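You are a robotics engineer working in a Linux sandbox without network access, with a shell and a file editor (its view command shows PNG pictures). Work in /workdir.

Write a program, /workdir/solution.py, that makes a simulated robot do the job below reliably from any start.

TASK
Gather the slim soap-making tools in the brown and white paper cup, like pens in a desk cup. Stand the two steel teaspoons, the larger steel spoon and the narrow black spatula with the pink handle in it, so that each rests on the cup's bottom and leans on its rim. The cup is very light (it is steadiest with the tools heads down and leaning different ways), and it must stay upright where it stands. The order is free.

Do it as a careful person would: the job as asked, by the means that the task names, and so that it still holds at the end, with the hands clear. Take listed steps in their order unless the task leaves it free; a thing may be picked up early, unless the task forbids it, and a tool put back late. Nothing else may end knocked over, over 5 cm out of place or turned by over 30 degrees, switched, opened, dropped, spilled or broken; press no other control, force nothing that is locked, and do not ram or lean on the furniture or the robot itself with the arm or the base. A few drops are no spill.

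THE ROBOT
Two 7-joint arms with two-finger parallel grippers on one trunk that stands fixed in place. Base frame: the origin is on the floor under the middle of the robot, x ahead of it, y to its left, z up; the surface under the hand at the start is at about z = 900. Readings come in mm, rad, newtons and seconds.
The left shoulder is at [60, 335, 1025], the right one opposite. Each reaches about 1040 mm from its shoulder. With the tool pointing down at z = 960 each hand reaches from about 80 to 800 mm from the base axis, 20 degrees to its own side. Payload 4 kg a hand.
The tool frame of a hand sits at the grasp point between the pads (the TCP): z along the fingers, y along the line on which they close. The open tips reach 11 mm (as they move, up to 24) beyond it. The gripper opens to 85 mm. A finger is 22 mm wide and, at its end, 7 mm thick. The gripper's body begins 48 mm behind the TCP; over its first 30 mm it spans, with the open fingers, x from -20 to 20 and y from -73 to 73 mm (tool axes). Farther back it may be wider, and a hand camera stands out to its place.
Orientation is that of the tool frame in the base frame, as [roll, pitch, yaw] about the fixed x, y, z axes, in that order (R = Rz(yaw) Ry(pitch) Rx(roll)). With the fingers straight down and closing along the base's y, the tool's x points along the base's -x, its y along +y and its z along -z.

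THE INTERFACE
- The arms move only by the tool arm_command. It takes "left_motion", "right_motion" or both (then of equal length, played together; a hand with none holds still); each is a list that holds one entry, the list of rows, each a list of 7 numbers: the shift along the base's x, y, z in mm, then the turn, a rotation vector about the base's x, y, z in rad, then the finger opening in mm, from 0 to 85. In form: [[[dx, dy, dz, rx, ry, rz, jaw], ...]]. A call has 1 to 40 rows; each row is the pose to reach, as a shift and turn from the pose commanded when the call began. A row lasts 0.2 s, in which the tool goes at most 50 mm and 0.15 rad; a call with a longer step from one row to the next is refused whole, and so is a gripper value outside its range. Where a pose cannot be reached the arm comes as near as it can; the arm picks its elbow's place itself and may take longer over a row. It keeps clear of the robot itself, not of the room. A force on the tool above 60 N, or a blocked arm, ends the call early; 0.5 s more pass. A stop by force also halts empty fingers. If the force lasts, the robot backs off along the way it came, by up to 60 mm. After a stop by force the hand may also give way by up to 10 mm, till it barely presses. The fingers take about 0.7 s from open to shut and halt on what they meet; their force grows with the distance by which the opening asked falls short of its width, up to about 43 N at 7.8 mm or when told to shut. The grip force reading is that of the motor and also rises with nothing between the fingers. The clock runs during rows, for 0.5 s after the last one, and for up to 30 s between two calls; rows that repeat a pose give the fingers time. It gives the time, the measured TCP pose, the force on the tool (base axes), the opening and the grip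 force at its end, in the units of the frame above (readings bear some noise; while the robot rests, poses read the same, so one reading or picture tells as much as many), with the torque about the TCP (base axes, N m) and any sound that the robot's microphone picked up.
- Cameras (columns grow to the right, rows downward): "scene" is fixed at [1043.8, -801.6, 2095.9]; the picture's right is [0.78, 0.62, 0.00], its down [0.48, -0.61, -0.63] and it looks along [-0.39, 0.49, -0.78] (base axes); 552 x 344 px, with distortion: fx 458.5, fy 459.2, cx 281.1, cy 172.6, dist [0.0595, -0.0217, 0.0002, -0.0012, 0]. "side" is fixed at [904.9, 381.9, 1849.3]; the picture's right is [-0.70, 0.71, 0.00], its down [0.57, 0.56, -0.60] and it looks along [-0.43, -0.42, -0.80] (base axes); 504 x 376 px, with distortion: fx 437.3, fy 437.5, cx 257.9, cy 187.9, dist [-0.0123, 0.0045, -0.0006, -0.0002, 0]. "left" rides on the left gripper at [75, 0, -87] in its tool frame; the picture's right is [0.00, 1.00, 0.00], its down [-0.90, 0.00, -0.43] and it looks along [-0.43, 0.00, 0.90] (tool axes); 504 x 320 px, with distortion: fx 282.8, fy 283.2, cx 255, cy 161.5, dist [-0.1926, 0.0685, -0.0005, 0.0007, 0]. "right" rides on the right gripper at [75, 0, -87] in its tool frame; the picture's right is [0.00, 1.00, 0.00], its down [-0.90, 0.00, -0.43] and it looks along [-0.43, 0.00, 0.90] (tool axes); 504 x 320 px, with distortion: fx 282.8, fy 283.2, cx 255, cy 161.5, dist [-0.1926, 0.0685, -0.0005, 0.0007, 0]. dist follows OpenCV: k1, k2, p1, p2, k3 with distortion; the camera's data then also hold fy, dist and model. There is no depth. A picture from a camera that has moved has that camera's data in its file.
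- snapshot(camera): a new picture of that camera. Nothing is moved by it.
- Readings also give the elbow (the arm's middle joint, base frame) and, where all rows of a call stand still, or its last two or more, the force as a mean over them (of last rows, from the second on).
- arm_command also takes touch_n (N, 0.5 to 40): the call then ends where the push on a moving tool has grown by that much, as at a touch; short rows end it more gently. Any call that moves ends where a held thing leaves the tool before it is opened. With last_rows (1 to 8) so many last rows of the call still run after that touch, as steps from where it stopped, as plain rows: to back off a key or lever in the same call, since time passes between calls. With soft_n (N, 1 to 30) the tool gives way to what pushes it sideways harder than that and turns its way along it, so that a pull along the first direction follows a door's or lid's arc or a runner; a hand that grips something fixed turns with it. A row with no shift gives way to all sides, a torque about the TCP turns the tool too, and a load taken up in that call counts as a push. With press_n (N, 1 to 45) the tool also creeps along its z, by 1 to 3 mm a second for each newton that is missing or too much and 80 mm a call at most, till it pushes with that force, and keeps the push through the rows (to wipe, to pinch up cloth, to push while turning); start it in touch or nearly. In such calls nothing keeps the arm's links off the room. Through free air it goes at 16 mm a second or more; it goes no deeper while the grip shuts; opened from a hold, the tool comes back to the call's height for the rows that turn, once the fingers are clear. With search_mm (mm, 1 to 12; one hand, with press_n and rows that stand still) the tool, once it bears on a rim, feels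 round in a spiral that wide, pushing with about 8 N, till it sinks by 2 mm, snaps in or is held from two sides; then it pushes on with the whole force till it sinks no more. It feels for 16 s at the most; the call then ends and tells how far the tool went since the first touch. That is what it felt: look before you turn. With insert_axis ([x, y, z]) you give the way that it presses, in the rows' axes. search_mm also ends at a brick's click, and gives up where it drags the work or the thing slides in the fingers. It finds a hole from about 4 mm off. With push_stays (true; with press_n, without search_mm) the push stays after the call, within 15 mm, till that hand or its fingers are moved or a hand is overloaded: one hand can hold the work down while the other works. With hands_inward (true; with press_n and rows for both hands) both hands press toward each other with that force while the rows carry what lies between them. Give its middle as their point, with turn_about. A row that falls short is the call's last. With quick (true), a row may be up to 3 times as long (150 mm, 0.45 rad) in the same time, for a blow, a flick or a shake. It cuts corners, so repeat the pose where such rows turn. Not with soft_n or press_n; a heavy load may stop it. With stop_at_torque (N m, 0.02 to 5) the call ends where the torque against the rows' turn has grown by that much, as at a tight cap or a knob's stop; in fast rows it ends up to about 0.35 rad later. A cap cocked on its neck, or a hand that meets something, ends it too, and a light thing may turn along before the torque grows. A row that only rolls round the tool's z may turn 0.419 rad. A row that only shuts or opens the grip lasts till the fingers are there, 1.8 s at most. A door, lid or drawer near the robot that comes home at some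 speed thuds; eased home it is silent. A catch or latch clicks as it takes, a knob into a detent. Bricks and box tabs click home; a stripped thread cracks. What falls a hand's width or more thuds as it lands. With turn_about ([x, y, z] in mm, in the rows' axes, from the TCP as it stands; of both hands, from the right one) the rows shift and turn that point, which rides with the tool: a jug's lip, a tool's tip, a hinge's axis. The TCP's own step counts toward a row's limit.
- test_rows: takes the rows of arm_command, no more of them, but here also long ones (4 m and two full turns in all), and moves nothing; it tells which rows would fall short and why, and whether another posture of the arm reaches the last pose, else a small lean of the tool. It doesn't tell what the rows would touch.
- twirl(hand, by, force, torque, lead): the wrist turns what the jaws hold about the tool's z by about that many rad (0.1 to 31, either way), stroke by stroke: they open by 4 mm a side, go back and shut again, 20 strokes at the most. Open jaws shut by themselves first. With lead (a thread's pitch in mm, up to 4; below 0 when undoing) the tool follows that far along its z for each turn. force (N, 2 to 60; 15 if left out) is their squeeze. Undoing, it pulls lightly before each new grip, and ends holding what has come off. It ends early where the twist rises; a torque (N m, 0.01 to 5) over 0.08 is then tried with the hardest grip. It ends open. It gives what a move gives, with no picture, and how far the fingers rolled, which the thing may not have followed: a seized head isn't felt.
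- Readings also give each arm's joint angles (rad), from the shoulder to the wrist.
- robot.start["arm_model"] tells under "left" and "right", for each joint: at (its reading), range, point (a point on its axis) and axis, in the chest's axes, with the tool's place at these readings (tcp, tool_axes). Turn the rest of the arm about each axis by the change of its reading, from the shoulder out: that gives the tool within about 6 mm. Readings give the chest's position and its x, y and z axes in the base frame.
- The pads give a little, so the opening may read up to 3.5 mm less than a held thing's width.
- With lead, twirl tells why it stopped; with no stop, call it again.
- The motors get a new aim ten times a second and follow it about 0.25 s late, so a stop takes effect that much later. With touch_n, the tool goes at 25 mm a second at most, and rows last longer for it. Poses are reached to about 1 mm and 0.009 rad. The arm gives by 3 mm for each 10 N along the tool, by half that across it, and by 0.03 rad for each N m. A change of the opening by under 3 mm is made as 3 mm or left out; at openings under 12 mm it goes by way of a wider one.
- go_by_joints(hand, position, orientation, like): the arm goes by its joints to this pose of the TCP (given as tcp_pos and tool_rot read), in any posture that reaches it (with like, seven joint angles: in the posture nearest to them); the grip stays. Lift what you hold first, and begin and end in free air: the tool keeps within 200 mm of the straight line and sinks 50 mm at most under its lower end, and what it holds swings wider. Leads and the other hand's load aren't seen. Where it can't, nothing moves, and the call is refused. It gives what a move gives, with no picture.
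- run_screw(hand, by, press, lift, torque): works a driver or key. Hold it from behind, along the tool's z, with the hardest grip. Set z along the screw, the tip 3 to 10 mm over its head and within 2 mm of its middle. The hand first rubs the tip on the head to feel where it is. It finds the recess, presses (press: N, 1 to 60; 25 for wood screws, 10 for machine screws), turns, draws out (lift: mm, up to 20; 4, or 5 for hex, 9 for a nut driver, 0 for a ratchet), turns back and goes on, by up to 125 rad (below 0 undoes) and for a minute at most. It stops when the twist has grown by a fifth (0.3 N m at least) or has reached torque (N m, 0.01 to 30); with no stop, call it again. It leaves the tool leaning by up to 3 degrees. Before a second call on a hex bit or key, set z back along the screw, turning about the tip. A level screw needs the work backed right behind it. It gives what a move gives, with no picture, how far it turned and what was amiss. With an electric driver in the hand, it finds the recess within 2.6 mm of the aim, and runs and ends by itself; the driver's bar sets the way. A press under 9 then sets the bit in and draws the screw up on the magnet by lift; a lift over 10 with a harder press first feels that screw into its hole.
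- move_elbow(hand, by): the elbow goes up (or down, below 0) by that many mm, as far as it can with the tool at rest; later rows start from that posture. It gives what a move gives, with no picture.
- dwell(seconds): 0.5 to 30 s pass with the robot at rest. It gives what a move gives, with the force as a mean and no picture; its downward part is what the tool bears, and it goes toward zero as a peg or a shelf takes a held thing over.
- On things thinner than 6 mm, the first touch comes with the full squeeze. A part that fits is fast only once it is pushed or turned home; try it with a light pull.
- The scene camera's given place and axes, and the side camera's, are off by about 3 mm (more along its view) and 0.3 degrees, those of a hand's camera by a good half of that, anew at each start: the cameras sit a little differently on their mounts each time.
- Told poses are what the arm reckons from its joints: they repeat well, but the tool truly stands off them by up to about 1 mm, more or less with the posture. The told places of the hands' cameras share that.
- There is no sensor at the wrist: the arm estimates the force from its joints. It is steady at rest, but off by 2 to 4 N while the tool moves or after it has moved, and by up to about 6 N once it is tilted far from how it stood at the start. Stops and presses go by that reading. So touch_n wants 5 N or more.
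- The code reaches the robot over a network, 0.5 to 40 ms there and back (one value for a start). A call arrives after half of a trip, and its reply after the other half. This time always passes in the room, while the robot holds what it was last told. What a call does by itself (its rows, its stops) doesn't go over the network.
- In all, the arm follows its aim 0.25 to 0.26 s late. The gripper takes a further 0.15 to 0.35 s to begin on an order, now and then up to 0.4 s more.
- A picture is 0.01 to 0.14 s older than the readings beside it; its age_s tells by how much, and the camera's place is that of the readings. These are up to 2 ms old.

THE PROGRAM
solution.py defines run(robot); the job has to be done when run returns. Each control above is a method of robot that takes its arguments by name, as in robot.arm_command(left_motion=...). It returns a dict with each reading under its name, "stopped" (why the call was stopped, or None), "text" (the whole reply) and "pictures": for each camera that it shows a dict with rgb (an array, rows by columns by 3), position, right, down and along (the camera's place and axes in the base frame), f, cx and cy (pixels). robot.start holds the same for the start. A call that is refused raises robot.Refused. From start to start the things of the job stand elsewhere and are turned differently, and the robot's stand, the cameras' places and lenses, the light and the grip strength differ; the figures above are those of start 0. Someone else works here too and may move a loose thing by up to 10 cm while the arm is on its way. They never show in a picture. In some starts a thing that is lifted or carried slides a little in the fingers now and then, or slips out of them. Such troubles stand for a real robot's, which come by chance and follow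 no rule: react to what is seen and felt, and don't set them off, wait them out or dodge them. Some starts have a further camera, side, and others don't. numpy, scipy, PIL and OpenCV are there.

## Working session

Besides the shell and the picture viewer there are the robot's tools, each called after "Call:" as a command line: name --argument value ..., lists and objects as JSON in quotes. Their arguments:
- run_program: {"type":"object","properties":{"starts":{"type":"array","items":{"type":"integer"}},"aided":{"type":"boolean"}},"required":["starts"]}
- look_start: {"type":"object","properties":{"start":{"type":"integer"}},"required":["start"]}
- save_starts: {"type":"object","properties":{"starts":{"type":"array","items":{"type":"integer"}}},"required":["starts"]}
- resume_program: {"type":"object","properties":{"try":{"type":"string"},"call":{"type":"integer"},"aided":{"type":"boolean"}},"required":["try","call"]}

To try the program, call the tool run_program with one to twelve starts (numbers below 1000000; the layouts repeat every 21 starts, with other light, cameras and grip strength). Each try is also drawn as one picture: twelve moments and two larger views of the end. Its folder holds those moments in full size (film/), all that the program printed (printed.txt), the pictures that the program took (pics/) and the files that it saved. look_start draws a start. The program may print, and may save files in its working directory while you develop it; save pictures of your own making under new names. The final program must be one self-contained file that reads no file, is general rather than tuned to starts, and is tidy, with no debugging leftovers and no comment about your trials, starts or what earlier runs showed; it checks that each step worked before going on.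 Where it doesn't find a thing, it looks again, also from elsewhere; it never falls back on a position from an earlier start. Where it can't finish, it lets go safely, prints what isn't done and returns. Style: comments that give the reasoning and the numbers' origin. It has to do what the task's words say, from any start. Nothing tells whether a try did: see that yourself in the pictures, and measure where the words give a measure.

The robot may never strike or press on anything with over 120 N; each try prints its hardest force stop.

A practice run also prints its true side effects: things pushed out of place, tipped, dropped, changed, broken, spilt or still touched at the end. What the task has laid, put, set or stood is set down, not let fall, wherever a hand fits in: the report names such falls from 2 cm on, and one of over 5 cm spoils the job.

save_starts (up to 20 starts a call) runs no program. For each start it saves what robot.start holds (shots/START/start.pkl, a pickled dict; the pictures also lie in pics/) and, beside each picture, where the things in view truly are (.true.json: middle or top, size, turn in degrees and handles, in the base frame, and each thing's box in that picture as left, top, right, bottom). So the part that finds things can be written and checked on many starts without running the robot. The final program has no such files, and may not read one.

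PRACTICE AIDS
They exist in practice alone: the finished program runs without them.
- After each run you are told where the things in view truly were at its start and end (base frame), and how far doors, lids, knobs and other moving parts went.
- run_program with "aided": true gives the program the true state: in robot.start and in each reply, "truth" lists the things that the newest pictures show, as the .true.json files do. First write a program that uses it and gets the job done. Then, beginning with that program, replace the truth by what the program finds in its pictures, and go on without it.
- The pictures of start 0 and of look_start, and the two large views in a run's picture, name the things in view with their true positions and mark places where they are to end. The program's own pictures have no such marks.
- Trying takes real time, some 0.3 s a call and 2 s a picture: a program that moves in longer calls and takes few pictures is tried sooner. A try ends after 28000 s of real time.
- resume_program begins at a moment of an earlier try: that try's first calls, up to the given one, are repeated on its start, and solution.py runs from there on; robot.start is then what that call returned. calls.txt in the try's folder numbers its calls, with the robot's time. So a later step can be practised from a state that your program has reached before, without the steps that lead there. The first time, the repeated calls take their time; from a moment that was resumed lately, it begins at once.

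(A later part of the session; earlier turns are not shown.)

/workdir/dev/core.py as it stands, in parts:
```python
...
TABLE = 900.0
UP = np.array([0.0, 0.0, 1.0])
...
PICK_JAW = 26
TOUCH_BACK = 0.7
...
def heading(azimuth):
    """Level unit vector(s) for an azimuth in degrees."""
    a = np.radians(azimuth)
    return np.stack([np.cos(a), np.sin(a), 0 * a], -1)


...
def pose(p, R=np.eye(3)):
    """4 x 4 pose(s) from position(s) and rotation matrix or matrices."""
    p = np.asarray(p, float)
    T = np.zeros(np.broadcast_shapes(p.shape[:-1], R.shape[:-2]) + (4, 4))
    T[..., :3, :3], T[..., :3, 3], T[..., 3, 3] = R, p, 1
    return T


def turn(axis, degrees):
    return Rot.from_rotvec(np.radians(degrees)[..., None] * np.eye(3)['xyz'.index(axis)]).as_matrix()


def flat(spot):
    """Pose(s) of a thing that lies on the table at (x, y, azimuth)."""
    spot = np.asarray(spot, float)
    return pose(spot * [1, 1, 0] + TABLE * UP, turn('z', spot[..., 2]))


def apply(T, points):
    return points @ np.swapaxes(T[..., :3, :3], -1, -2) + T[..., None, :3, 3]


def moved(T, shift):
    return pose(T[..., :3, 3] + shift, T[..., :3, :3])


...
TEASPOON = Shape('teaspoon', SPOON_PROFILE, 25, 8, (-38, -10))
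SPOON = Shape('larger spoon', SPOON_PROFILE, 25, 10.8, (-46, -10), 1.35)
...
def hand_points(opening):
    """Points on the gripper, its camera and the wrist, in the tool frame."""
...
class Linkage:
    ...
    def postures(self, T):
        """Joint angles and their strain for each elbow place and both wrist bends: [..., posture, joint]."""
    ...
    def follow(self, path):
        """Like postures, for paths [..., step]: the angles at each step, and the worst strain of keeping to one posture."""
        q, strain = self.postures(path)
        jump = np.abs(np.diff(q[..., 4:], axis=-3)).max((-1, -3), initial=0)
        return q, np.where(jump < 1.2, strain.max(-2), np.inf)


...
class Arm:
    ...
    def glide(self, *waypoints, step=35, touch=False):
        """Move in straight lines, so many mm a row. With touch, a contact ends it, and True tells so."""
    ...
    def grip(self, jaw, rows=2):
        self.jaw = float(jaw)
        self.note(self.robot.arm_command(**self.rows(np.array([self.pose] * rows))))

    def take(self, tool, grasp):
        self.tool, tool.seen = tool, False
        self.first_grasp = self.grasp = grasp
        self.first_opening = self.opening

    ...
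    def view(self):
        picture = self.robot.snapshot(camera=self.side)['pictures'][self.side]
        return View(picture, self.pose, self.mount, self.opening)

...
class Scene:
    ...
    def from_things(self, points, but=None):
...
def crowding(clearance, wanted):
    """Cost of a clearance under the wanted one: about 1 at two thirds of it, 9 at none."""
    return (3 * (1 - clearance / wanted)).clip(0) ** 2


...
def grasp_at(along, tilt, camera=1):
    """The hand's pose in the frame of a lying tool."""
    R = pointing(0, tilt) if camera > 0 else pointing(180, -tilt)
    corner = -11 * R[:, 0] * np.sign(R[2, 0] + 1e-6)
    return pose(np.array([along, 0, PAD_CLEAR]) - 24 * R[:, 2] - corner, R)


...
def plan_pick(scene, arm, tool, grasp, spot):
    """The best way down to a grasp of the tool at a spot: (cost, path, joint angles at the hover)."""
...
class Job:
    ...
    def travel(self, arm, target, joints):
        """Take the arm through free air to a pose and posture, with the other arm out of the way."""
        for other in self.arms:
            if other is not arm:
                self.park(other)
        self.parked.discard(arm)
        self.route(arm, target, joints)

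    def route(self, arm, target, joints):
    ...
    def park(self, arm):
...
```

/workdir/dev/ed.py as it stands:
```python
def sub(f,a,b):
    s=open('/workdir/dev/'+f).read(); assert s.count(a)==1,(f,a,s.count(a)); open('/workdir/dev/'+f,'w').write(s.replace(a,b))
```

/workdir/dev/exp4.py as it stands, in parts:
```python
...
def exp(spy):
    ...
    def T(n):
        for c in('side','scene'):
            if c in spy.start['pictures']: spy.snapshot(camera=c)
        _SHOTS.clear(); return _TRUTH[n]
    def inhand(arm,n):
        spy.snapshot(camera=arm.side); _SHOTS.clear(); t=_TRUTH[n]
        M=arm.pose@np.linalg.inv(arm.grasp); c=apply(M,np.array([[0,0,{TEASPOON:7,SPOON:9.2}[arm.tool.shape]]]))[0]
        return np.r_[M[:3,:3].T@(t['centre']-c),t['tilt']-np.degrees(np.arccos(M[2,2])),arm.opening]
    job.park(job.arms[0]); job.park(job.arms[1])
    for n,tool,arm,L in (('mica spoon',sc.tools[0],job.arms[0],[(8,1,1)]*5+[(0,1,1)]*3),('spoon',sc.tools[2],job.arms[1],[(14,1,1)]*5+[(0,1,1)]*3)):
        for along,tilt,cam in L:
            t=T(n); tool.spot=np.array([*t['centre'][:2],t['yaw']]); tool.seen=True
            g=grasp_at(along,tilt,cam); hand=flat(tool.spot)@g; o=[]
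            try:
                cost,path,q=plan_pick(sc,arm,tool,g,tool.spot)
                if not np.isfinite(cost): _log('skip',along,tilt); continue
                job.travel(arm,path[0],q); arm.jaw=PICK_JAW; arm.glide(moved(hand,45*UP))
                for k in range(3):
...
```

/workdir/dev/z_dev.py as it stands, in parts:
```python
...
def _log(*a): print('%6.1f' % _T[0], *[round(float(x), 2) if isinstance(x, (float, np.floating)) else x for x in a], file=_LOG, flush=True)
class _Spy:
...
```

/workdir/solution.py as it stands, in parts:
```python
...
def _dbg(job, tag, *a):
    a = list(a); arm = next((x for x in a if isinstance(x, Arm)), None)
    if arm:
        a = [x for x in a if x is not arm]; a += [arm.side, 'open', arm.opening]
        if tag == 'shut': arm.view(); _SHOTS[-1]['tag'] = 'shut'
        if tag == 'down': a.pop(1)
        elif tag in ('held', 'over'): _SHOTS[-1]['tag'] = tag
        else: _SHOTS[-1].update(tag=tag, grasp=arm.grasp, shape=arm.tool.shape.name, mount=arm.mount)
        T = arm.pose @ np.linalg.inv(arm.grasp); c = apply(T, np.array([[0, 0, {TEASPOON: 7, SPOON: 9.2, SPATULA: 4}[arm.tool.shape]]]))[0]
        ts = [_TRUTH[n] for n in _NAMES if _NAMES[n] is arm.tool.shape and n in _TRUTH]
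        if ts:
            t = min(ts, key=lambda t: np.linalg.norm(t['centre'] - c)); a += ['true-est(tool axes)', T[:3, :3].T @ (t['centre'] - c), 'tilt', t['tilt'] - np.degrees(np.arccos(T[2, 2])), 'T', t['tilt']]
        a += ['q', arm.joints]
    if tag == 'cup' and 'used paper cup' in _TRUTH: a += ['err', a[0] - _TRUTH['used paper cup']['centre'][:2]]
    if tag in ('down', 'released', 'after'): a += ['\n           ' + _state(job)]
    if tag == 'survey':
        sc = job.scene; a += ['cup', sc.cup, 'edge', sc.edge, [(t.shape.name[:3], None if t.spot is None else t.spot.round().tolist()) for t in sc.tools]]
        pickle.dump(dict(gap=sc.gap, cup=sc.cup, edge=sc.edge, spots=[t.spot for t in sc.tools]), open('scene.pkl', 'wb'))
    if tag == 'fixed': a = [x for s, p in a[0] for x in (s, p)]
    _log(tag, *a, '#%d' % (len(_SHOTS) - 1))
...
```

Call:
run_program --starts '[16,12]' --aided true

```text
start 16: the program ran to its end; ended at 6 s after 4 calls; force stops 0; side effects: none; picture: runs/018_start16/film.png
truly, at the start (base frame, mm): mica spoon middle [578.0, 242.0, 907.0], turned 149.0 degrees; used cup top [867.0, 15.0, 905.0], turned 107.0 degrees; teaspoon middle [427.0, 202.0, 907.0], turned -32.0 degrees; spoon middle [649.0, -260.0, 909.0], turned -7.0 degrees; silicone spatula middle [723.0, -115.0, 904.0], turned -1.0 degrees; used paper cup middle [867.0, 15.0, 956.0], turned 107.0 degrees; digital scale tare button middle [694.0, 430.0, 919.0], slid to -0.0 (shut 0.0, open 2.0)
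truly, at the end (base frame, mm): mica spoon middle [578.0, 242.0, 907.0], turned 149.0 degrees; used cup top [867.0, 15.0, 905.0], turned 107.0 degrees; teaspoon middle [427.0, 202.0, 907.0], turned -32.0 degrees; spoon middle [649.0, -260.0, 909.0], turned -7.0 degrees; silicone spatula middle [723.0, -115.0, 904.0], turned -1.0 degrees; used paper cup middle [867.0, 15.0, 956.0], turned 107.0 degrees; nozzle cap middle [704.0, -582.0, 1061.0], turned -70.0 degrees; titanium dioxide bottle middle [704.0, -582.0, 975.0], turned -70.0 degrees; digital scale tare button middle [694.0, 430.0, 919.0], slid to -0.0 (shut 0.0, open 2.0)
truly, parts that move: digital scale tare button slides from 0 (shut) to 2 (open) mm: -0 at the start, -0 to -0 on the way, -0 at the end

start 12: the program ran to its end; ended at 7 s after 4 calls; force stops 0; side effects: none; picture: runs/018_start12/film.png
truly, at the start (base frame, mm): mica spoon middle [484.0, 132.0, 907.0], turned 4.0 degrees; used cup top [747.0, 111.0, 905.0], turned -49.0 degrees; teaspoon middle [502.0, -8.0, 907.0], turned -62.0 degrees; spoon middle [502.0, -327.0, 909.0], turned 139.0 degrees; silicone spatula middle [657.0, -177.0, 904.0], turned -7.0 degrees; used paper cup middle [747.0, 111.0, 956.0], turned -49.0 degrees
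truly, at the end (base frame, mm): mica spoon middle [484.0, 132.0, 907.0], turned 4.0 degrees; used cup top [747.0, 111.0, 905.0], turned -49.0 degrees; teaspoon middle [502.0, -8.0, 907.0], turned -62.0 degrees; spoon middle [502.0, -327.0, 909.0], turned 139.0 degrees; silicone spatula middle [657.0, -177.0, 904.0], turned -7.0 degrees; used paper cup middle [747.0, 111.0, 956.0], turned -49.0 degrees; nozzle cap middle [654.0, -582.0, 1061.0], turned -70.0 degrees; titanium dioxide bottle middle [654.0, -582.0, 975.0], turned -70.0 degrees; digital scale tare button middle [644.0, 430.0, 919.0], slid to -0.0 (shut 0.0, open 2.0)
truly, parts that move: digital scale tare button slides from 0 (shut) to 2 (open) mm: -0 at the start, -0 to -0 on the way, -0 at the end
```

```bash
cd /workdir; cat runs/018_start16/log.txt | tail -12
```

```text
                ~~~~~~~~~^^^^^^^^^^^^^^^^^^^^^^^^^
  File "solution.py", line 718, in plan_pick
    costs = pick_crowding(scene, tool, paths, grasp) + [0.3 * ease + abs(pull) / 300 for ease, pull in kinds] + scene.whim(len(kinds))
            ~~~~~~~~~~~~~^^^^^^^^^^^^^^^^^^^^^^^^^^^
  File "solution.py", line 711, in pick_crowding
    + 0.5 * crowding(scene.clearance(load, tool).min(1), 20) + scene.fall_risk(paths[:, 0], grasp)
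                                                               ~~~~~~~~~~~~~~~^^^^^^^^^^^^^^^^^^^^
  File "solution.py", line 656, in fall_risk
    room = [middle[..., 0] - self.edge, self.gap_under(middle) + 40, np.linalg.norm(middle[..., :2] - self.cup, axis=-1)]
                                                                                    ~~~~~~~~~~~~~~~~^~~~~~~~~~
TypeError: unsupported operand type(s) for -: 'float' and 'NoneType'
```

```bash
cd /workdir/dev; python - <<'E'
from ed import sub
sub('exp4.py',"    job.park(job.arms[0]); job.park(job.arms[1])\n","    sc.cup=np.array(T('used paper cup')['centre'][:2],float)\n    job.park(job.arms[0]); job.park(job.arms[1])\n")
E
cat core.py z_dev.py exp4.py > ../solution.py
```

```text
(no output)
```

Call:
run_program --starts '[16,12]' --aided true

```text
start 16: the program ran to its end; ended at 381 s after 326 calls; force stops 0; side effects: dessert spoon is still touched; picture: runs/019_start16/film.png
truly, at the start (base frame, mm): mica spoon middle [578.0, 242.0, 907.0], turned 149.0 degrees; used cup top [867.0, 15.0, 905.0], turned 107.0 degrees; teaspoon middle [427.0, 202.0, 907.0], turned -32.0 degrees; spoon middle [649.0, -260.0, 909.0], turned -7.0 degrees; silicone spatula middle [723.0, -115.0, 904.0], turned -1.0 degrees; used paper cup middle [867.0, 15.0, 956.0], turned 107.0 degrees; digital scale tare button middle [694.0, 430.0, 919.0], slid to -0.0 (shut 0.0, open 2.0)
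truly, at the end (base frame, mm): mica spoon middle [559.0, 247.0, 907.0], turned 157.0 degrees; used cup top [867.0, 15.0, 905.0], turned 107.0 degrees; teaspoon middle [427.0, 202.0, 907.0], turned -32.0 degrees; spoon middle [694.0, -264.0, 1056.0], turned -7.0 degrees; silicone spatula middle [723.0, -115.0, 904.0], turned -1.0 degrees; used paper cup middle [867.0, 15.0, 956.0], turned 107.0 degrees; large measuring jug middle [951.0, -310.0, 967.0], turned -67.0 degrees; batter bowl middle [851.0, -493.0, 965.0], turned 80.0 degrees; nozzle cap middle [704.0, -582.0, 1061.0], turned -70.0 degrees; titanium dioxide bottle middle [704.0, -582.0, 975.0], turned -70.0 degrees; digital scale tare button middle [694.0, 430.0, 919.0], slid to -0.0 (shut 0.0, open 2.0)
truly, parts that move: digital scale tare button slides from 0 (shut) to 2 (open) mm: -0 at the start, -0 to -0 on the way, -0 at the end; timer dial turns from 0 (shut) to 355 (open) degrees: 0 at the start, 0 to 0 on the way, 0 at the end

start 12: the program ran to its end; ended at 493 s after 470 calls; force stops 0; side effects: none; picture: runs/019_start12/film.png
truly, at the start (base frame, mm): mica spoon middle [484.0, 132.0, 907.0], turned 4.0 degrees; used cup top [747.0, 111.0, 905.0], turned -49.0 degrees; teaspoon middle [502.0, -8.0, 907.0], turned -62.0 degrees; spoon middle [502.0, -327.0, 909.0], turned 139.0 degrees; silicone spatula middle [657.0, -177.0, 904.0], turned -7.0 degrees; used paper cup middle [747.0, 111.0, 956.0], turned -49.0 degrees
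truly, at the end (base frame, mm): mica spoon middle [536.0, 101.0, 908.0], turned 20.0 degrees; used cup top [747.0, 111.0, 905.0], turned -49.0 degrees; teaspoon middle [502.0, -8.0, 907.0], turned -62.0 degrees; spoon middle [519.0, -269.0, 909.0], turned 130.0 degrees; silicone spatula middle [657.0, -177.0, 904.0], turned -7.0 degrees; used paper cup middle [747.0, 111.0, 956.0], turned -49.0 degrees; nozzle cap middle [654.0, -582.0, 1061.0], turned -70.0 degrees; titanium dioxide bottle middle [654.0, -582.0, 975.0], turned -70.0 degrees; batter bowl middle [801.0, -493.0, 965.0], turned 80.0 degrees; large measuring jug middle [901.0, -309.0, 967.0], turned -67.0 degrees
truly, parts that move: digital scale tare button slides from 0 (shut) to 2 (open) mm: -0 at the start, -0 to -0 on the way, -0 at the end; timer dial turns from 0 (shut) to 355 (open) degrees: 0 at the start, 0 to 0 on the way, 0 at the end
```

```bash
cd /workdir; for s in 16 12; do grep -v "force on the tool changed" runs/019_start$s/log.txt | sed 's/  */ /g; s/\[ /[/g' | cut -c1-300; done
```

```text
 44.9 STOP arm_command stopped in row 11 (left hand): the held thing left the tool; the commanded pose is now the
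 45.8 mica spoon 8 1 c -1.09 t0 0 [4.9 0.5 -0.3 7.6 6.9] [4. 0.5 -0.2 8.5 6.9] [4.4 0.4 -0.4 7.7 6.9] [4.8 1.1 0.2 7.8 6.9] [4.3 1. 0. 7.6 6.9] the teaspoon slipped out of the fingers
 75.5 STOP arm_command stopped in row 11 (left hand): the held thing left the tool; the commanded pose is now the
 76.4 mica spoon 8 1 c -0.89 t0 5 [4.5 0.9 0.6 1.6 6.4] [5.2 1.1 0.9 1.9 6.4] [4.7 1.5 0.9 1.9 6.4] [4.7 1.2 0.7 2. 6.4] [5.3 1.1 0.6 1.9 6.4] [4.5 1.4 0.6 1.9 6.4] the teaspoon slipped out of the fingers
 111.0 mica spoon 8 1 c -1.09 t0 0 [5. 0.1 0.6 11.9 6.9] [5. 0.7 0.7 11.8 6.9] [5. 0.8 1.1 11.5 6.9] [4.5 0.5 1.1 11.9 6.9] [4.9 0.5 0.9 11.9 6.9] [5.1 0.7 1.1 11.9 6.9] [4.4 0.6 0.2 11.9 6.9]
 144.2 mica spoon 8 1 c -0.99 t0 13 [4.9 0.5 0. 11.7 6.9] [4.6 0. 1. 10.8 6.9] [4.3 0.7 -0.1 10.9 6.9] [4.4 0.6 0.6 10.9 6.9] [5.6 1. 0.6 1.8 6.4] [4.9 0.8 0.6 2. 6.4] [5.7 0.6 0.6 1.9 6.4]
 177.5 mica spoon 8 1 c -1.09 t0 5 [4.4 1.4 0.3 2.8 6.4] [3.9 1.3 0.1 2.8 6.4] [4.3 1. 0.1 2.8 6.4] [4.9 0.7 -0.1 2.9 6.4] [4.9 0.6 0.7 2.9 6.4] [4.2 1.7 0.4 2.9 6.4] [5.2 1.1 0.1 2.7 6.4]
 191.6 STOP arm_command stopped in row 3 (left hand): the held thing left the tool; the commanded pose is now the 
 192.5 mica spoon 0 1 c -0.99 t0 5 [0.3 1. 0.6 1.9 6. ] the teaspoon slipped out of the fingers
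 227.2 mica spoon 0 1 c -0.89 t0 5 [0.8 1.5 0.5 1. 6. ] [0.4 1.2 -0. 1. 6. ] [0.6 0.8 0.5 1. 6. ] [1.2 0.5 0.6 1. 6. ] [0.1 0.5 0.8 2.8 6. ] [0.2 1.1 0.9 2.8 6. ] [0.8 1. 0.1 1.7 6. ]
 260.9 mica spoon 0 1 c -1.09 t0 0 [0.5 1. 0.6 2.6 6. ] [0.3 0.6 1.2 2.9 6. ] [0.4 0.9 1.1 2.9 6. ] [0. 1.1 1.3 2.9 6. ] [0.2 0.8 1. 3. 6. ] [0.3 1.6 0.8 2. 6. ] [0.2 1.1 1.2 3. 6. ]
 308.1 spoon 14 1 c -0.39 t0 0 [4. -0.3 -0.2 4.8 6.9] [3.8 -0.6 -0.6 4.7 6.9] [4.9 -0.5 -0.3 3. 6.4] [4.7 -0. -0.8 3. 6.4] [4.9 -0.3 -0.6 3. 6.4] [3.8 -0.2 -0.4 3. 6.4] [4.7 -0.5 -0.3 3. 6.4]
 355.2 spoon 14 1 c -0.39 t0 4 [3.5 -0.2 -0.2 4.5 6.9] [3.6 -0.5 -0.1 4.9 6.9] [4.1 -0.7 0.2 2.9 6.9] [4.2 -0.1 -0.2 2.9 6.9] [3.5 -1. 0.1 2.9 6.9] [4. -0.7 -0.2 2.8 6.9] [3.8 -0.4 -0.4 2.9 6.9]
 374.4 STOP arm_command time: 374.4
left_tcp_pos: [369.7, 469.6, 1200.0]
left_tool_rot: [-3.141, 0.0, -3.14]
left_
 374.4 spoon 14 1 c -0.39 t0 4 [3.5 -0.5 -0.8 8.9 6.9] [3.9 -0.3 -0.4 8.9 6.9] the right arm fell short of a pose
 381.3 STOP arm_command time: 381.3
left_tcp_pos: [369.7, 469.6, 1199.9]
left_tool_rot: [-3.141, 0.0, -3.14]
left_
 381.3 Traceback (most recent call last):
 File "solution.py", line 1374, in exp
 arm.glide(moved(hand,130*UP),moved(hand,[40,0,130]),moved(hand,[0,0,100]),moved(hand,70*UP),step=20); o+=[inhand(arm,n)]
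 ~~~~~~~~~^^^^^^^^^^^^^^^^^^^^^^^^^^^^^^^^^^^^^^^^^^^^^^^^^^^^^^^^^^^^^^^^^^^^^^^^^^^^^^^^^^^^^^^^^^^
 File "solution.py", line 517, in glide
 raise Setback(f'the {self.side} arm fell short of a pose')
<run_path>.Setback: the right arm fell short of a pose

During handling of the above exception, another exception occurred:

Traceback (most recent call last):
 File "solution.py", line 1344, in run
 try: exp(spy)
 ~~~^^^^^
 File "solution.py", line 1378, in exp
 _log(*o,why); arm.tool=None; arm.glide(moved(arm.pose,60*UP));
 ~~~~~~~~~^^^^^^^^^^^^^^^^^^^^^^^
 File "solution.py", line 517, in glide
 raise Setback(f'the {self.side} arm fell short of a pose')
<run_path>.Setback: the right arm fell short of a pose

 29.7 STOP arm_command stopped in row 9 (left hand): the held thing left the tool; the commanded pose is now the 
 30.6 mica spoon 8 1 c -0.99 t0 0 [5.9 0. -0. -0.5 6. ] [5.8 0.5 0.7 0.7 6. ] the teaspoon slipped out of the fingers
 54.2 STOP arm_command stopped in row 12 (left hand): the held thing left the tool; the commanded pose is now the
 55.1 mica spoon 8 1 c -0.89 t0 18 [5.9 0.7 0.7 17.9 6.8] [5.8 0.1 0.5 17.9 6.8] [5.4 0.9 0.9 17.9 6.5] [6.2 0.7 0.6 14.8 6.5] the teaspoon slipped out of the fingers
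 89.6 mica spoon 8 1 c -1.09 t0 0 [5.3 0.4 0.4 8.9 6.5] [5.7 -0.2 0.7 8.8 6.5] [5.7 0.5 0.9 7.7 6.5] [5.2 0.5 0.4 7.8 6.5] [5.7 0.3 1. 7.8 6.5] [5.3 0.1 0.9 7. 6.5] [5.4 0.3 1.3 7. 6.5]
 113.6 STOP arm_command stopped in row 4 (left hand): the held thing left the tool; the commanded pose is now the 
 114.5 mica spoon 8 1 c -1.09 t0 5 [5.6 -0.4 0. 6.8 6.5] [5.3 0.4 -0.4 6.9 6.5] [5.3 -0.1 0.1 6.9 6.5] [5.5 -0.3 -0.1 7. 6.5] [5.2 0.4 0.2 6.9 6.5] the teaspoon slipped out of the fingers
 148.7 mica spoon 8 1 c -0.69 t0 13 [5.6 -0.6 0.7 9.9 6.8] [5. -0.6 0.9 9.8 6.8] [5.3 -0.9 0.4 9.6 6.8] [5.5 -1.3 1.3 9.9 6.8] [5.4 -0.8 0.7 9.9 6.8] [5.9 -0.6 0.6 8.8 6.8] [5.6 -1. 0.6 6. 6.5]
 177.8 STOP arm_command stopped in row 12 (left hand): the held thing left the tool; the commanded pose is now the
 178.7 mica spoon 0 1 c -0.99 t0 13 [0.4 -0.6 -0.1 3.8 6. ] [0.6 -0.6 0.2 4. 6. ] [0.1 -0.7 0.1 4. 6. ] [0.7 -0.1 0.3 3.7 6. ] [0.2 -0.5 -0.1 3.8 6. ] [0.3 -0.1 0.5 3.9 6. ] the teaspoon slipped out of the fingers
 195.8 STOP arm_command stopped in row 4 (left hand): the held thing left the tool; the commanded pose is now the 
 196.8 mica spoon 0 1 c -1.09 t0 0 [-0.4 0.4 0.6 1.8 5.5] [0.3 -0.3 0.8 1.9 5.5] the teaspoon slipped out of the fingers
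 231.0 mica spoon 0 1 c -1.09 t0 176 [-0.5 -0. 1.3 174.7 6. ] [-0.8 -0.2 1.1 174.9 6. ] [-0.8 -0.1 1.1 173.7 6. ] [-0.8 -0.8 1.8 173.9 6. ] [-0.4 -0.9 1.1 175. 6. ] [-0.3 -1. 1.1 175. 6. ] [-0.4 -0.7 1.1 175. 6. ]
 252.2 STOP arm_command stopped in row 12 (right hand): the held thing left the tool; the commanded pose is now th
 253.1 spoon 14 1 c -1.19 t0 0 [3.9 -1.1 -0.1 0.9 6.8] [3.2 -0.7 0.2 0.9 6.8] the larger spoon slipped out of the fingers
 288.0 spoon 14 1 c -1.19 t0 17 [4.1 1.6 0.5 15.9 6.8] [3.7 1.8 0.9 15.9 6.8] [3.9 1.5 0.5 18.7 6.5] [3.7 1.6 0.4 18.9 6.5] [4.1 1.6 0.8 18.8 6.5] [4.4 1.7 1. 19.7 6.5] [4.4 2.1 0.9 22.8 6.5]
 321.6 spoon 14 1 c -1.39 t0 0 [3.4 -0.4 0.1 -0.1 6.8] [3.6 -0.8 -0.6 -0.1 6.8] [4.1 -0.2 0.2 -0.3 6.8] [3.8 -0.5 -0.6 -0.2 6.8] [4.2 -0.1 -0.6 -0.2 6.8] [4. -0.9 -0.3 -0.2 6.8] [4. 0.1 -0.2 -0.3 6.8]
 355.0 spoon 14 1 c -1.19 t0 0 [3.7 0.5 0.7 7.9 6.8] [2.8 0.6 1. 6.9 6.8] [3.4 0.5 0.8 6.6 6.8] [3.5 0.9 0.4 6.9 6.8] [3.9 0.4 1.3 3.9 6.8] [3.7 0.4 0.3 3.9 6.8] [5.5 -0.2 0.8 2.7 6.5]
 388.9 spoon 14 1 c -1.09 t0 0 [3.8 -0.7 0.4 -0.2 6.8] [4.1 0.2 0.4 -0.2 6.8] [5.7 -0.8 -0.3 2.7 6.5] [6.8 0.1 -1. 7.8 6.5] [6.9 0. -0. 7.8 6.5] [7. 0.2 -1.2 7.8 6.5] [6.9 -0.4 -0.7 7.8 6.5]
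 423.2 spoon 0 1 c -1.19 t0 4 [-0.1 -0. -0.1 4.9 6.8] [-1.3 -0.7 -0.2 2.7 6.5] [-0.6 -0.5 -0.7 2.7 6.5] [-2. 0.2 -0.6 4.8 6.5] [-1.6 -0.1 -0.6 4.7 6.5] [-2.8 -0.5 -0.5 6.9 6.5] [-3.3 -0.2 -0. 8.8 6.5]
 456.9 spoon 0 1 c -1.09 t0 0 [-0.5 -0. 0.5 5.8 6.8] [0.3 0.2 0.5 5.9 6.8] [0.5 0. 0.8 3.9 6.8] [-0.2 0. 0.5 2.9 6.8] [-0.1 0.3 0.2 2.9 6.8] [-0.1 -0.5 0.4 2.9 6.8] [-0.4 0.7 -0.1 3.7 6.8]
 490.6 spoon 0 1 c -1.09 t0 4 [0.2 0.4 0.1 4.9 6.8] [0.2 0.1 -0. 4.9 6.8] [-0.4 0.4 -0.1 4.9 6.8] [-0.4 -0. 0.3 5. 6.8] [-0.1 0.4 0.2 4.9 6.8] [0. -0.3 -0. 5. 6.8] [-0.2 -0.1 -0. 4.9 6.8]
```

```bash
cd /workdir/dev; cat > exp5.py <<'E'
def run(robot):
    spy=_Spy(robot)
    try: exp(spy)
    except Exception: _log(traceback.format_exc())
def face(shape,along,phi,cam,z):
    zb=heading(phi); yb=cam*UP
    return pose(np.array([along,0,z])-10*zb,np.c_[np.cross(yb,zb),yb,zb])
def exp(spy):
    job=Job(spy); sc=job.scene; sc.gap+=500
    def T(n):
        for c in('side','scene'):
            if c in spy.start['pictures']: spy.snapshot(camera=c)
        _SHOTS.clear(); return _TRUTH[n]
    def inhand(arm,n,keep=False):
        spy.snapshot(camera=arm.side); t=_TRUTH[n]
        M=arm.pose@np.linalg.inv(arm.grasp); c=apply(M,np.array([[0,0,{TEASPOON:7,SPOON:9.2}[arm.tool.shape]]]))[0]
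        return np.r_[M[:3,:3].T@(t['centre']-c),arm.opening]
    sc.cup=np.array(T('used paper cup')['centre'][:2],float)
    job.park(job.arms[0]); job.park(job.arms[1])
    for n,tool,A,B,along,hold in (('mica spoon',sc.tools[0],job.arms[0],job.arms[1],3,-56),('teaspoon',sc.tools[1],job.arms[0],job.arms[1],3,-56),('spoon',sc.tools[2],job.arms[1],job.arms[0],8,-72)):
      done=0
      for attempt in range(5):
        if done==2: break
        t=T(n); tool.spot=np.array([*t['centre'][:2],t['yaw']]); tool.seen=True; arm=A
        if t['tilt']>90: _log('flipped'); break
        g=grasp_at(along,1,1); hand=flat(tool.spot)@g; o=[]
        try:
            cost,path,q=plan_pick(sc,arm,tool,g,tool.spot)
            if not np.isfinite(cost): _log('skip'); break
            job.travel(arm,path[0],q); arm.jaw=PICK_JAW; arm.glide(moved(hand,45*UP))
            for k in range(3):
                spy.snapshot(camera=arm.side); t=_TRUTH[n]; tool.spot=np.array([*t['centre'][:2],t['yaw']]); hand=flat(tool.spot)@g; arm.glide(moved(hand,45*UP))
            _SHOTS.clear()
            arm.glide(moved(hand,4*UP),step=20)
            arm.glide(moved(hand,-7*UP),step=1.2,touch=True); c=arm.pose[2,3]-hand[2,3]
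            hand=moved(hand,(c+TOUCH_BACK)*UP); arm.glide(hand); arm.grip(0); arm.take(tool,g)
            o=[n,inhand(arm,n)]
            arm.glide(moved(hand,100*UP),step=25)
            X=np.array([(x,y,z,az,p) for x in (450,520) for y in (-80,0,80) for z in (1020,) for az in range(-180,180,15) for p in (20,35,50)],float)
            Ts=pose(X[:,:3],turn('z',X[:,3])@turn('y',X[:,4])); best=(np.inf,)
            qa,sa=A.linkage.postures(Ts@g); sa=sa+.05*np.abs(qa-A.joints).sum(-1)
            sg=np.sign(A.linkage.shoulder[1]); okay=np.where(sg*Ts[:,1,0]>.6,0,np.inf)
            for phi in (-30,30):
              for cam in (1,-1):
                gb=face(tool.shape,hold,phi,cam,1.0); qb,sb=B.linkage.follow(np.stack([Ts@gb@pose(-70*UP),Ts@gb],1))
                tot=sa.min(1)+sb.min(1)+okay+crowding(sc.from_things(apply(Ts@gb,hand_points(30)),tool),30); i=tot.argmin()
                if tot[i]<best[0]: best=(tot[i],i,gb,qa[i,sa[i].argmin()],qb[i,0,sb[i].argmin()],phi,cam)
            tot,i,gb,qa,qb,phi,cam=best; _log('meet',tot,X[i],phi,cam)
            job.route(A,Ts[i]@g,qa); o+=[inhand(A,n)]
            job.parked.discard(B); job.route(B,Ts[i]@gb@pose(-70*UP),qb); B.jaw=30; B.grip(30); B.view(); A.view()
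            B.glide(Ts[i]@gb,step=10); B.view(); A.grip(0,1); B.grip(0); B.take(tool,gb); A.tool=None; A.grip(PICK_JAW); o+=['B',inhand(B,n)]; A.view()
            A.glide(A.pose@pose(-60*UP)); job.park(A); arm=B; done+=1
            up=moved(B.pose,20*UP)
            for k in range(12):
                arm.glide(moved(up,60*UP),moved(up,[40,0,60]),moved(up,[0,0,30]),up,step=20); o+=[inhand(arm,n)]; _SHOTS.pop()
            _log(*o); pickle.dump(_SHOTS,open(f'shots_{n[:3]}.pkl','wb'))
            M=B.pose@np.linalg.inv(gb); arm.glide(moved(B.pose,(TABLE+8-apply(M,tool.shape.outline)[:,2].min())*UP),step=10); arm.tool=None; arm.grip(30); arm.glide(moved(arm.pose,80*UP))
        except Setback as why:
            _log(*o,why)
            for a in (A,B): a.tool=None; a.grip(30); a.glide(a.pose@pose(-40*UP))
        job.park(B); job.park(A)
E
cat core.py z_dev.py exp5.py > ../solution.py
```

```text
(no output)
```

Call:
run_program --starts '[16,12]' --aided true

```text
start 16: the program ran to its end; ended at 474 s after 352 calls; force stops 0; side effects: none; picture: runs/020_start16/film.png
truly, at the start (base frame, mm): mica spoon middle [578.0, 242.0, 907.0], turned 149.0 degrees; used cup top [867.0, 15.0, 905.0], turned 107.0 degrees; teaspoon middle [427.0, 202.0, 907.0], turned -32.0 degrees; spoon middle [649.0, -260.0, 909.0], turned -7.0 degrees; silicone spatula middle [723.0, -115.0, 904.0], turned -1.0 degrees; used paper cup middle [867.0, 15.0, 956.0], turned 107.0 degrees; digital scale tare button middle [694.0, 430.0, 919.0], slid to -0.0 (shut 0.0, open 2.0)
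truly, at the end (base frame, mm): mica spoon middle [536.0, -107.0, 908.0], turned 106.0 degrees; used cup top [867.0, 15.0, 905.0], turned 107.0 degrees; teaspoon middle [492.0, 45.0, 907.0], turned 84.0 degrees; spoon middle [448.0, -7.0, 909.0], turned -57.0 degrees; silicone spatula middle [723.0, -115.0, 904.0], turned -1.0 degrees; used paper cup middle [867.0, 15.0, 956.0], turned 107.0 degrees; nozzle cap middle [704.0, -582.0, 1061.0], turned -70.0 degrees; titanium dioxide bottle middle [704.0, -582.0, 975.0], turned -70.0 degrees; digital scale tare button middle [694.0, 430.0, 919.0], slid to -0.0 (shut 0.0, open 2.0)
truly, parts that move: digital scale tare button slides from 0 (shut) to 2 (open) mm: -0 at the start, -0 to -0 on the way, -0 at the end; timer dial turns from 0 (shut) to 355 (open) degrees: 0 at the start, 0 to 0 on the way, 0 at the end

start 12: the program ran to its end; ended at 367 s after 272 calls; force stops 0; side effects: none; picture: runs/020_start12/film.png
truly, at the start (base frame, mm): mica spoon middle [484.0, 132.0, 907.0], turned 4.0 degrees; used cup top [747.0, 111.0, 905.0], turned -49.0 degrees; teaspoon middle [502.0, -8.0, 907.0], turned -62.0 degrees; spoon middle [502.0, -327.0, 909.0], turned 139.0 degrees; silicone spatula middle [657.0, -177.0, 904.0], turned -7.0 degrees; used paper cup middle [747.0, 111.0, 956.0], turned -49.0 degrees
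truly, at the end (base frame, mm): mica spoon middle [450.0, -67.0, 907.0], turned 67.0 degrees; used cup top [747.0, 111.0, 905.0], turned -49.0 degrees; teaspoon middle [429.0, -62.0, 907.0], turned 77.0 degrees; spoon middle [499.0, -328.0, 910.0], turned 124.0 degrees; silicone spatula middle [657.0, -177.0, 904.0], turned -7.0 degrees; used paper cup middle [747.0, 111.0, 956.0], turned -49.0 degrees; nozzle cap middle [654.0, -582.0, 1061.0], turned -70.0 degrees; titanium dioxide bottle middle [654.0, -582.0, 975.0], turned -70.0 degrees
truly, parts that move: digital scale tare button slides from 0 (shut) to 2 (open) mm: -0 at the start, -0 to -0 on the way, -0 at the end
```

```bash
cd /workdir; for s in 16 12; do grep -v "force on the tool changed" runs/020_start$s/log.txt | sed 's/  */ /g; s/\[ /[/g' | cut -c1-420; done
```

```text
 33.7 meet 0.06 [520. -80. 1020. 105. 20.] -30 1
 97.1 mica spoon [-0.3 0.5 0.5 6.4] [1.2 1. 0.9 5.5] B [2.4 1.1 -4.9 3.2] [2.4 1.4 -3.2 3.2] [2. 1.5 -3.1 3.2] [2.1 1.5 -3.6 3.2] [2.2 1.5 -2.8 3.2] [1.7 1.4 -3. 3.2] [2.6 1.1 -3. 3.2] [2.4 1.2 -2.7 3.2] [2.9 -3.8 -1.7 3.2] [3.4 -4.8 -1.8 3.2] [2.8 -3.5 -1.6 3.2] [2.6 -3.9 -1.6 3.2] [2.9 -4.2 -1.5 3.2]
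 121.8 meet 0.08 [520. -80. 1020. 105. 20.] -30 1
 145.5 STOP arm_command stopped in row 12 (right hand): the held thing left the tool; the commanded pose is now th
 146.5 mica spoon [-0.8 1. 0.1 6.4] [-0.4 1.4 0.1 6.4] B [0. 1.8 -6.2 3.7] [0.3 1.5 -3.8 3.7] the teaspoon slipped out of the fingers
 174.3 meet 0.12 [450. 80. 1020. 75. 20.] 30 1
 229.4 teaspoon [-0.2 -0.2 0.8 6.4] [-1. 0.4 0.5 6.4] B [0. 0.4 -6.4 3.7] [0.1 0.5 -4. 3.7] [-0.7 0.8 -3.2 3.7] [-0.6 1.3 -3.5 3.7] [-0.2 1.4 -3.8 3.7] [-0.5 1.1 -3.4 3.7] [-0.7 0.8 -4.1 3.7] [-0.4 1.3 -3.7 3.7] [0.2 4. -3.1 3.2] [1.2 6.7 -2.2 3.2] [0.9 7.3 -2.3 3.2] [1. 6.8 -2.1 3.2] [1. 7.1 -2.5 3.2]
 253.0 meet 0.04 [520. 80. 1020. 105. 20.] -30 1
 283.1 STOP arm_command stopped in row 5 (right hand): the held thing left the tool; the commanded pose is now the
 284.0 teaspoon [-0.1 -0.1 0.6 6. ] [0.5 0.3 1. 6. ] B [-0.4 0.3 -7.2 3.7] [-0.6 0.8 -3.7 3.7] [-0.2 0.7 -3.2 3.7] the teaspoon slipped out of the fingers
 312.8 STOP arm_command stopped in row 5 (right hand): the held thing left the tool; the commanded pose is now the
 313.7 spoon [0.3 -0.3 -0.3 6.4] the larger spoon slipped out of the fingers
 334.7 meet 0.1 [520. -80. 1020. -60. 35.] -30 1
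 390.7 spoon [0.6 -0.5 -0.3 6.4] [1. -0.4 -0.4 6.4] B [1.5 1. -5.5 3.7] [1.8 0.6 -3.1 3.7] [1.7 0.6 -3.6 3.7] [4.6 -3.2 -1.2 3.2] [4.6 -3. -2. 3.2] [4.7 -3.1 -1.4 3.2] [4.3 -3. -1. 3.2] [4.3 -3.3 -1.3 3.2] [5.1 -9.4 -0.7 3.2] [5.2 -9.7 0.1 3.2] [5. -9.7 -0.4 3.2] [5. -14.5 0.8 3.2] [4.8 -14. 1.1 3.2]
 412.9 meet 0.04 [450. 0. 1020. -60. 20.] -30 1
 464.0 spoon [-0.8 -0.9 -0.9 6.4] [-0.1 -1.5 -0.5 6.4] B [0.3 -1.8 -5.1 3.9] [-0.6 -1.7 -3.4 3.7] [0. -2. -3.1 3.7] [-0.3 -1.6 -3.4 3.7] [0.2 -2.2 -3.3 3.7] [0.3 -2.1 -3.3 3.7] [0.5 -1.9 -4. 3.7] [-0.1 -1.5 -3.8 3.7] [0.1 -1.5 -3.4 3.7] [-0.3 -2.2 -3.6 3.7] [0.1 -2.7 -3. 3.7] [0.2 -1.4 -4.1 3.7] [0.5 -2.5 -3.7 3.7]
 28.1 meet 0.07 [520. 0. 1020. 60. 20.] 30 1
 91.5 mica spoon [0.2 -0.6 -0.2 6.5] [-0.2 -0.7 0.5 6.5] B [0.1 -0.4 -4.1 3.6] [0.9 -0.5 -3.1 3.6] [0.4 -0.5 -2. 3.6] [2.1 2.3 -2.1 3.1] [1.9 1.7 -1.8 3.1] [2.9 7.8 -1.1 3.1] [2.5 7.9 -0.7 3.1] [2.1 8. -0.4 3.1] [2.3 8. -0.6 3.1] [1.9 10.5 -0.5 3.1] [2.6 9.9 0.1 3.1] [2.3 10.4 -1. 3.1] [1.9 10.4 -0.4 3.1]
 114.7 meet 0.04 [450. -80. 1020. 60. 20.] 30 1
 165.0 mica spoon [0.3 -0.5 -4.5 6.8] [-0.3 -0.6 -4. 6.8] B [0.4 -1.8 -2.6 3.6] [-0.1 -0.8 -2.7 3.6] [1.6 0.6 -2.3 3.6] [1.2 -0.1 -2. 3.1] [1.7 0.7 -2.2 3.1] [1.4 0.3 -2.4 3.1] [1.9 0.6 -2.2 3.1] [2.6 4.8 -1.4 3.1] [2.2 4.5 -1. 3.1] [2.1 3.9 -1.2 3.1] [2.9 4.9 -1.3 3.1] [2.1 4.7 -1.6 3.1] [3. 4.6 -1.4 3.1]
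 193.0 meet 0.13 [520. 0. 1020. 60. 20.] 30 1
 246.7 teaspoon [0.9 0.5 0.4 6.5] [0.9 -0.4 0.5 6.5] B [0.6 -0.1 -4.6 3.6] [0.9 -0. -2.9 3.6] [0.8 0. -3.2 3.6] [0.3 -0.4 -2.3 3.6] [0.4 -1. -2.6 3.6] [0.5 -0.5 -3.2 3.6] [0.9 0.1 -2.5 3.6] [1.1 2.3 -2. 3.1] [1.2 1.9 -2.3 3.1] [1.8 1.8 -1.9 3.1] [1.7 2.1 -2.5 3.1] [2.8 6.8 -1.1 3.1] [2.1 7.2 -0.8 3.1]
 270.7 meet 0.04 [450. -80. 1020. 60. 20.] 30 1
 321.8 teaspoon [-0.1 -0.9 0.6 6.5] [-0. -0.6 0.4 6.5] B [0.2 -1. -4.7 3.6] [2. 1.2 -2.2 3.1] [2.2 1.3 -2.8 3.1] [2.3 1.5 -2.2 3.1] [2.7 5.7 -1.3 3.1] [2.6 5.7 -1.1 3.1] [3.1 5.8 -1.5 3.1] [2.3 10.4 -0.7 3.1] [3. 10.9 -0.4 3.1] [2.5 10.9 -0.6 3.1] [3. 10.3 -0.5 3.1] [3.2 10.8 -0.1 3.1] [2.8 10.6 -0.8 3.1]
 357.7 meet 0.23 [450. -80. 1020. -75. 35.] -30 1
 360.2 STOP go_by_joints stopped (right hand): the held thing left the tool; the commanded pose is now the measured
 361.1 spoon [-0.1 -0.1 0.5 6.5] the larger spoon slipped out of the fingers
 367.4 flipped
```

```bash
cd /workdir; cp good_017.py solution.py; grep -E -A1 " (down|after) " runs/017_start12/log.txt | grep -v "^--" | sed 's/  */ /g; s/\[ /[/g; s/ q \[.*\]//; s/true-est(tool axes)//' | cut -c1-230 | head -24; echo; grep -E -A1 " (down|after) " runs/017_start16/log.txt | grep -v "^--" | sed 's/  */ /g; s/\[ /[/g; s/ q \[.*\]//; s/true-est(tool axes)//' | cut -c1-230 | head -40; grep layout runs/017_start1[26]/log.txt | cut -c1-260
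```

```text
 161.0 down -0.42 right open 7.9  [-1. -0.4 -0. ] tilt 0.32 T 88 
 cup [747.0, 111.0] tilt 0 | mica r21 az73 z73 foot3 t88 #36
 166.8 after 0.23 
 cup [747.0, 111.0] tilt 0 | mica r29 az68 z69 foot-2 t81 #37
 202.3 down -0.4 left open 8.4  [0.1 -0. -0.3] tilt 0.11 T 83 
 cup [747.0, 111.0] tilt 0 | mica r29 az68 z69 foot-2 t81 | teas r19 az3 z71 foot1 t83 #46
 208.7 after 0.26 
 cup [747.0, 111.0] tilt 0 | mica r30 az62 z68 foot-2 t81 | teas r26 az18 z67 foot-3 t77 #47
 830.0 down 0.12 right open 2.9  [-0.8 3.5 -0.5] tilt -4.96 T 95 
 cup [741.0, 103.0] tilt 0 | mica r17 az180 z61 foot-3 t123 | teas r11 az63 z63 foot-7 t81 | spoo r21 az-115 z97 foot0 t95 #145
 836.9 after 0.22 
 cup [741.0, 103.0] tilt 0 | mica r16 az180 z61 foot-3 t123 | teas r10 az73 z62 foot-7 t78 | spoo r32 az-114 z89 foot-7 t84 #146
 908.0 down 57.73 right open 13.9  [6.4 0.3 2.3] tilt -2.64 T 88 
 cup [739.0, 99.0] tilt 4 | mica r17 az-177 z62 foot1 t127 | teas r10 az79 z65 foot-5 t79 | spoo r34 az-120 z88 foot-7 t82 | sili r32 az124 z169 foot53 t88 #160
 920.7 down 48.98 right open 13.9  [0.3 0.6 0.4] tilt -0.52 T 90 
 cup [741.0, 101.0] tilt 2 | mica r17 az-177 z61 foot-1 t124 | teas r10 az79 z63 foot-7 t77 | spoo r34 az-120 z89 foot-7 t83 | sili r34 az127 z166 foot50 t90 #164
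 932.7 down 48.81 right open 13.9  [-0.3 -0.8 0.1] tilt -0.58 T 90 
 cup [741.0, 101.0] tilt 0 | mica r17 az180 z61 foot-3 t123 | teas r10 az79 z62 foot-7 t77 | spoo r33 az-121 z89 foot-7 t84 | sili r34 az124 z166 foot49 t90 #168
 979.3 down 46.52 right open 13.9  [-0.4 -0.1 0.2] tilt -0.87 T 91 
 cup [742.0, 100.0] tilt 0 | mica r17 az-177 z61 foot-2 t123 | teas r10 az61 z62 foot-7 t79 | spoo r33 az-123 z89 foot-7 t84 | sili r36 az124 z164 foot47 t91 #177
 996.4 down 47.95 right open 13.9  [-0.7 0.5 0.5] tilt -0.04 T 92 
 cup [742.0, 100.0] tilt 0 | mica r17 az-177 z61 foot-2 t123 | teas r9 az58 z63 foot-7 t79 | spoo r33 az-123 z89 foot-7 t83 | sili r34 az128 z166 foot49 t92 #181
1010.8 down 49.19 right open 13.9  [-1.6 0.2 1.4] tilt -2.09 T 90 
 cup [742.0, 100.0] tilt 0 | mica r17 az-177 z61 foot-2 t123 | teas r9 az58 z63 foot-7 t79 | spoo r33 az-123 z89 foot-7 t83 | sili r34 az127 z168 foot52 t90 #185

 537.7 down 1.84 right open 8.7  [4.2 0.2 1.4] tilt 2.46 T 90 
 cup [868.0, 17.0] tilt 0 | mica r19 az55 z70 foot0 t90 #135
 543.8 after 0.02 
 cup [867.0, 17.0] tilt 0 | mica r9 az-139 z61 foot-5 t63 #136
 786.9 down 0.5 left open 8.5  [0.3 2. 1. ] tilt 1.72 T 85 
 cup [867.0, 19.0] tilt 0 | mica r10 az-169 z61 foot-5 t64 | teas r21 az-31 z72 foot1 t85 #182
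 793.0 after 0.3 
 cup [867.0, 18.0] tilt 0 | mica r11 az-175 z61 foot-5 t64 | teas r26 az-9 z67 foot-4 t81 #183
 831.5 down 44.39 right open 10.3  [1.1 2. -1.1] tilt -0.67 T 100 
 cup [853.0, 9.0] tilt 0 | mica r10 az-143 z61 foot-5 t63 | teas r26 az7 z67 foot-4 t81 | spoo r8 az-135 z140 foot44 t100 #193
 843.8 down 44.57 right open 10.3  [1.3 1.2 -1. ] tilt -0.79 T 100 
 cup [843.0, 1.0] tilt 0 | mica r12 az-145 z62 foot-5 t64 | teas r26 az16 z67 foot-4 t80 | spoo r14 az-155 z140 foot44 t100 #197
 856.3 down 44.42 right open 10.3  [1.2 1.4 -2.2] tilt 0.63 T 101 
 cup [835.0, -9.0] tilt 0 | mica r11 az-124 z61 foot-5 t64 | teas r26 az25 z67 foot-4 t79 | spoo r14 az-155 z140 foot44 t101 #201
1286.5 down 35.99 left open 14.5  [1. 2.1 -0.5] tilt 0.45 T 91 
 cup [834.0, -8.0] tilt 0 | mica r13 az-135 z62 foot-5 t64 | teas r25 az23 z67 foot-5 t78 | sili r31 az99 z153 foot36 t91 #288
1299.2 down 32.63 left open 14.0  [-2.9 1.2 -0.1] tilt 0.51 T 91 
 cup [831.0, -8.0] tilt 0 | mica r12 az-121 z62 foot-5 t64 | teas r26 az25 z67 foot-5 t78 | sili r32 az94 z153 foot36 t91 #292
1311.9 down 35.39 left open 14.0  [-2.1 1.5 2.5] tilt -3.4 T 87 
 cup [829.0, -15.0] tilt 0 | mica r11 az-95 z61 foot-6 t65 | teas r10 az73 z62 foot-5 t64 | sili r40 az102 z155 foot38 t87 #296
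1378.8 down 51.34 left open 14.0  [0.2 1.6 1.2] tilt -0.73 T 90 
 cup [833.0, -29.0] tilt 0 | mica r11 az-95 z61 foot-5 t64 | teas r10 az73 z61 foot-6 t64 | sili r45 az106 z169 foot52 t90 #310
1392.5 down 41.23 left open 14.0  [-2.6 1.1 2.4] tilt -2.87 T 89 
 cup [834.0, -30.0] tilt 0 | mica r10 az-90 z61 foot-5 t63 | teas r11 az75 z61 foot-6 t64 | sili r35 az105 z161 foot44 t89 #314
1407.3 down 0.84 left open 13.6  [-4.8 1.5 3.7] tilt -5.72 T 85 
 cup [834.0, -29.0] tilt 0 | mica r11 az-68 z62 foot-6 t65 | teas r11 az68 z62 foot-5 t64 | sili r34 az107 z123 foot6 t85 #318
1413.7 after 0.3 
 cup [834.0, -29.0] tilt 0 | mica r11 az-68 z62 foot-6 t65 | teas r11 az68 z62 foot-5 t64 | sili r33 az104 z114 foot-2 t83 #319
runs/017_start12/log.txt:  46.3 layout [(np.float64(62.0), np.float64(68.0)), (np.float64(21.0), np.float64(11.0)), (np.float64(46.0), np.float64(232.0)), (np.float64(28.0), np.float64(121.0))] #13
runs/017_start16/log.txt:  47.4 layout [(np.float64(42.0), np.float64(48.0)), (np.float64(1.0), np.float64(-9.0)), (np.float64(26.0), np.float64(212.0)), (np.float64(8.0), np.float64(101.0))] #13cp: cannot stat 'good_017.py': No such file or directory
```

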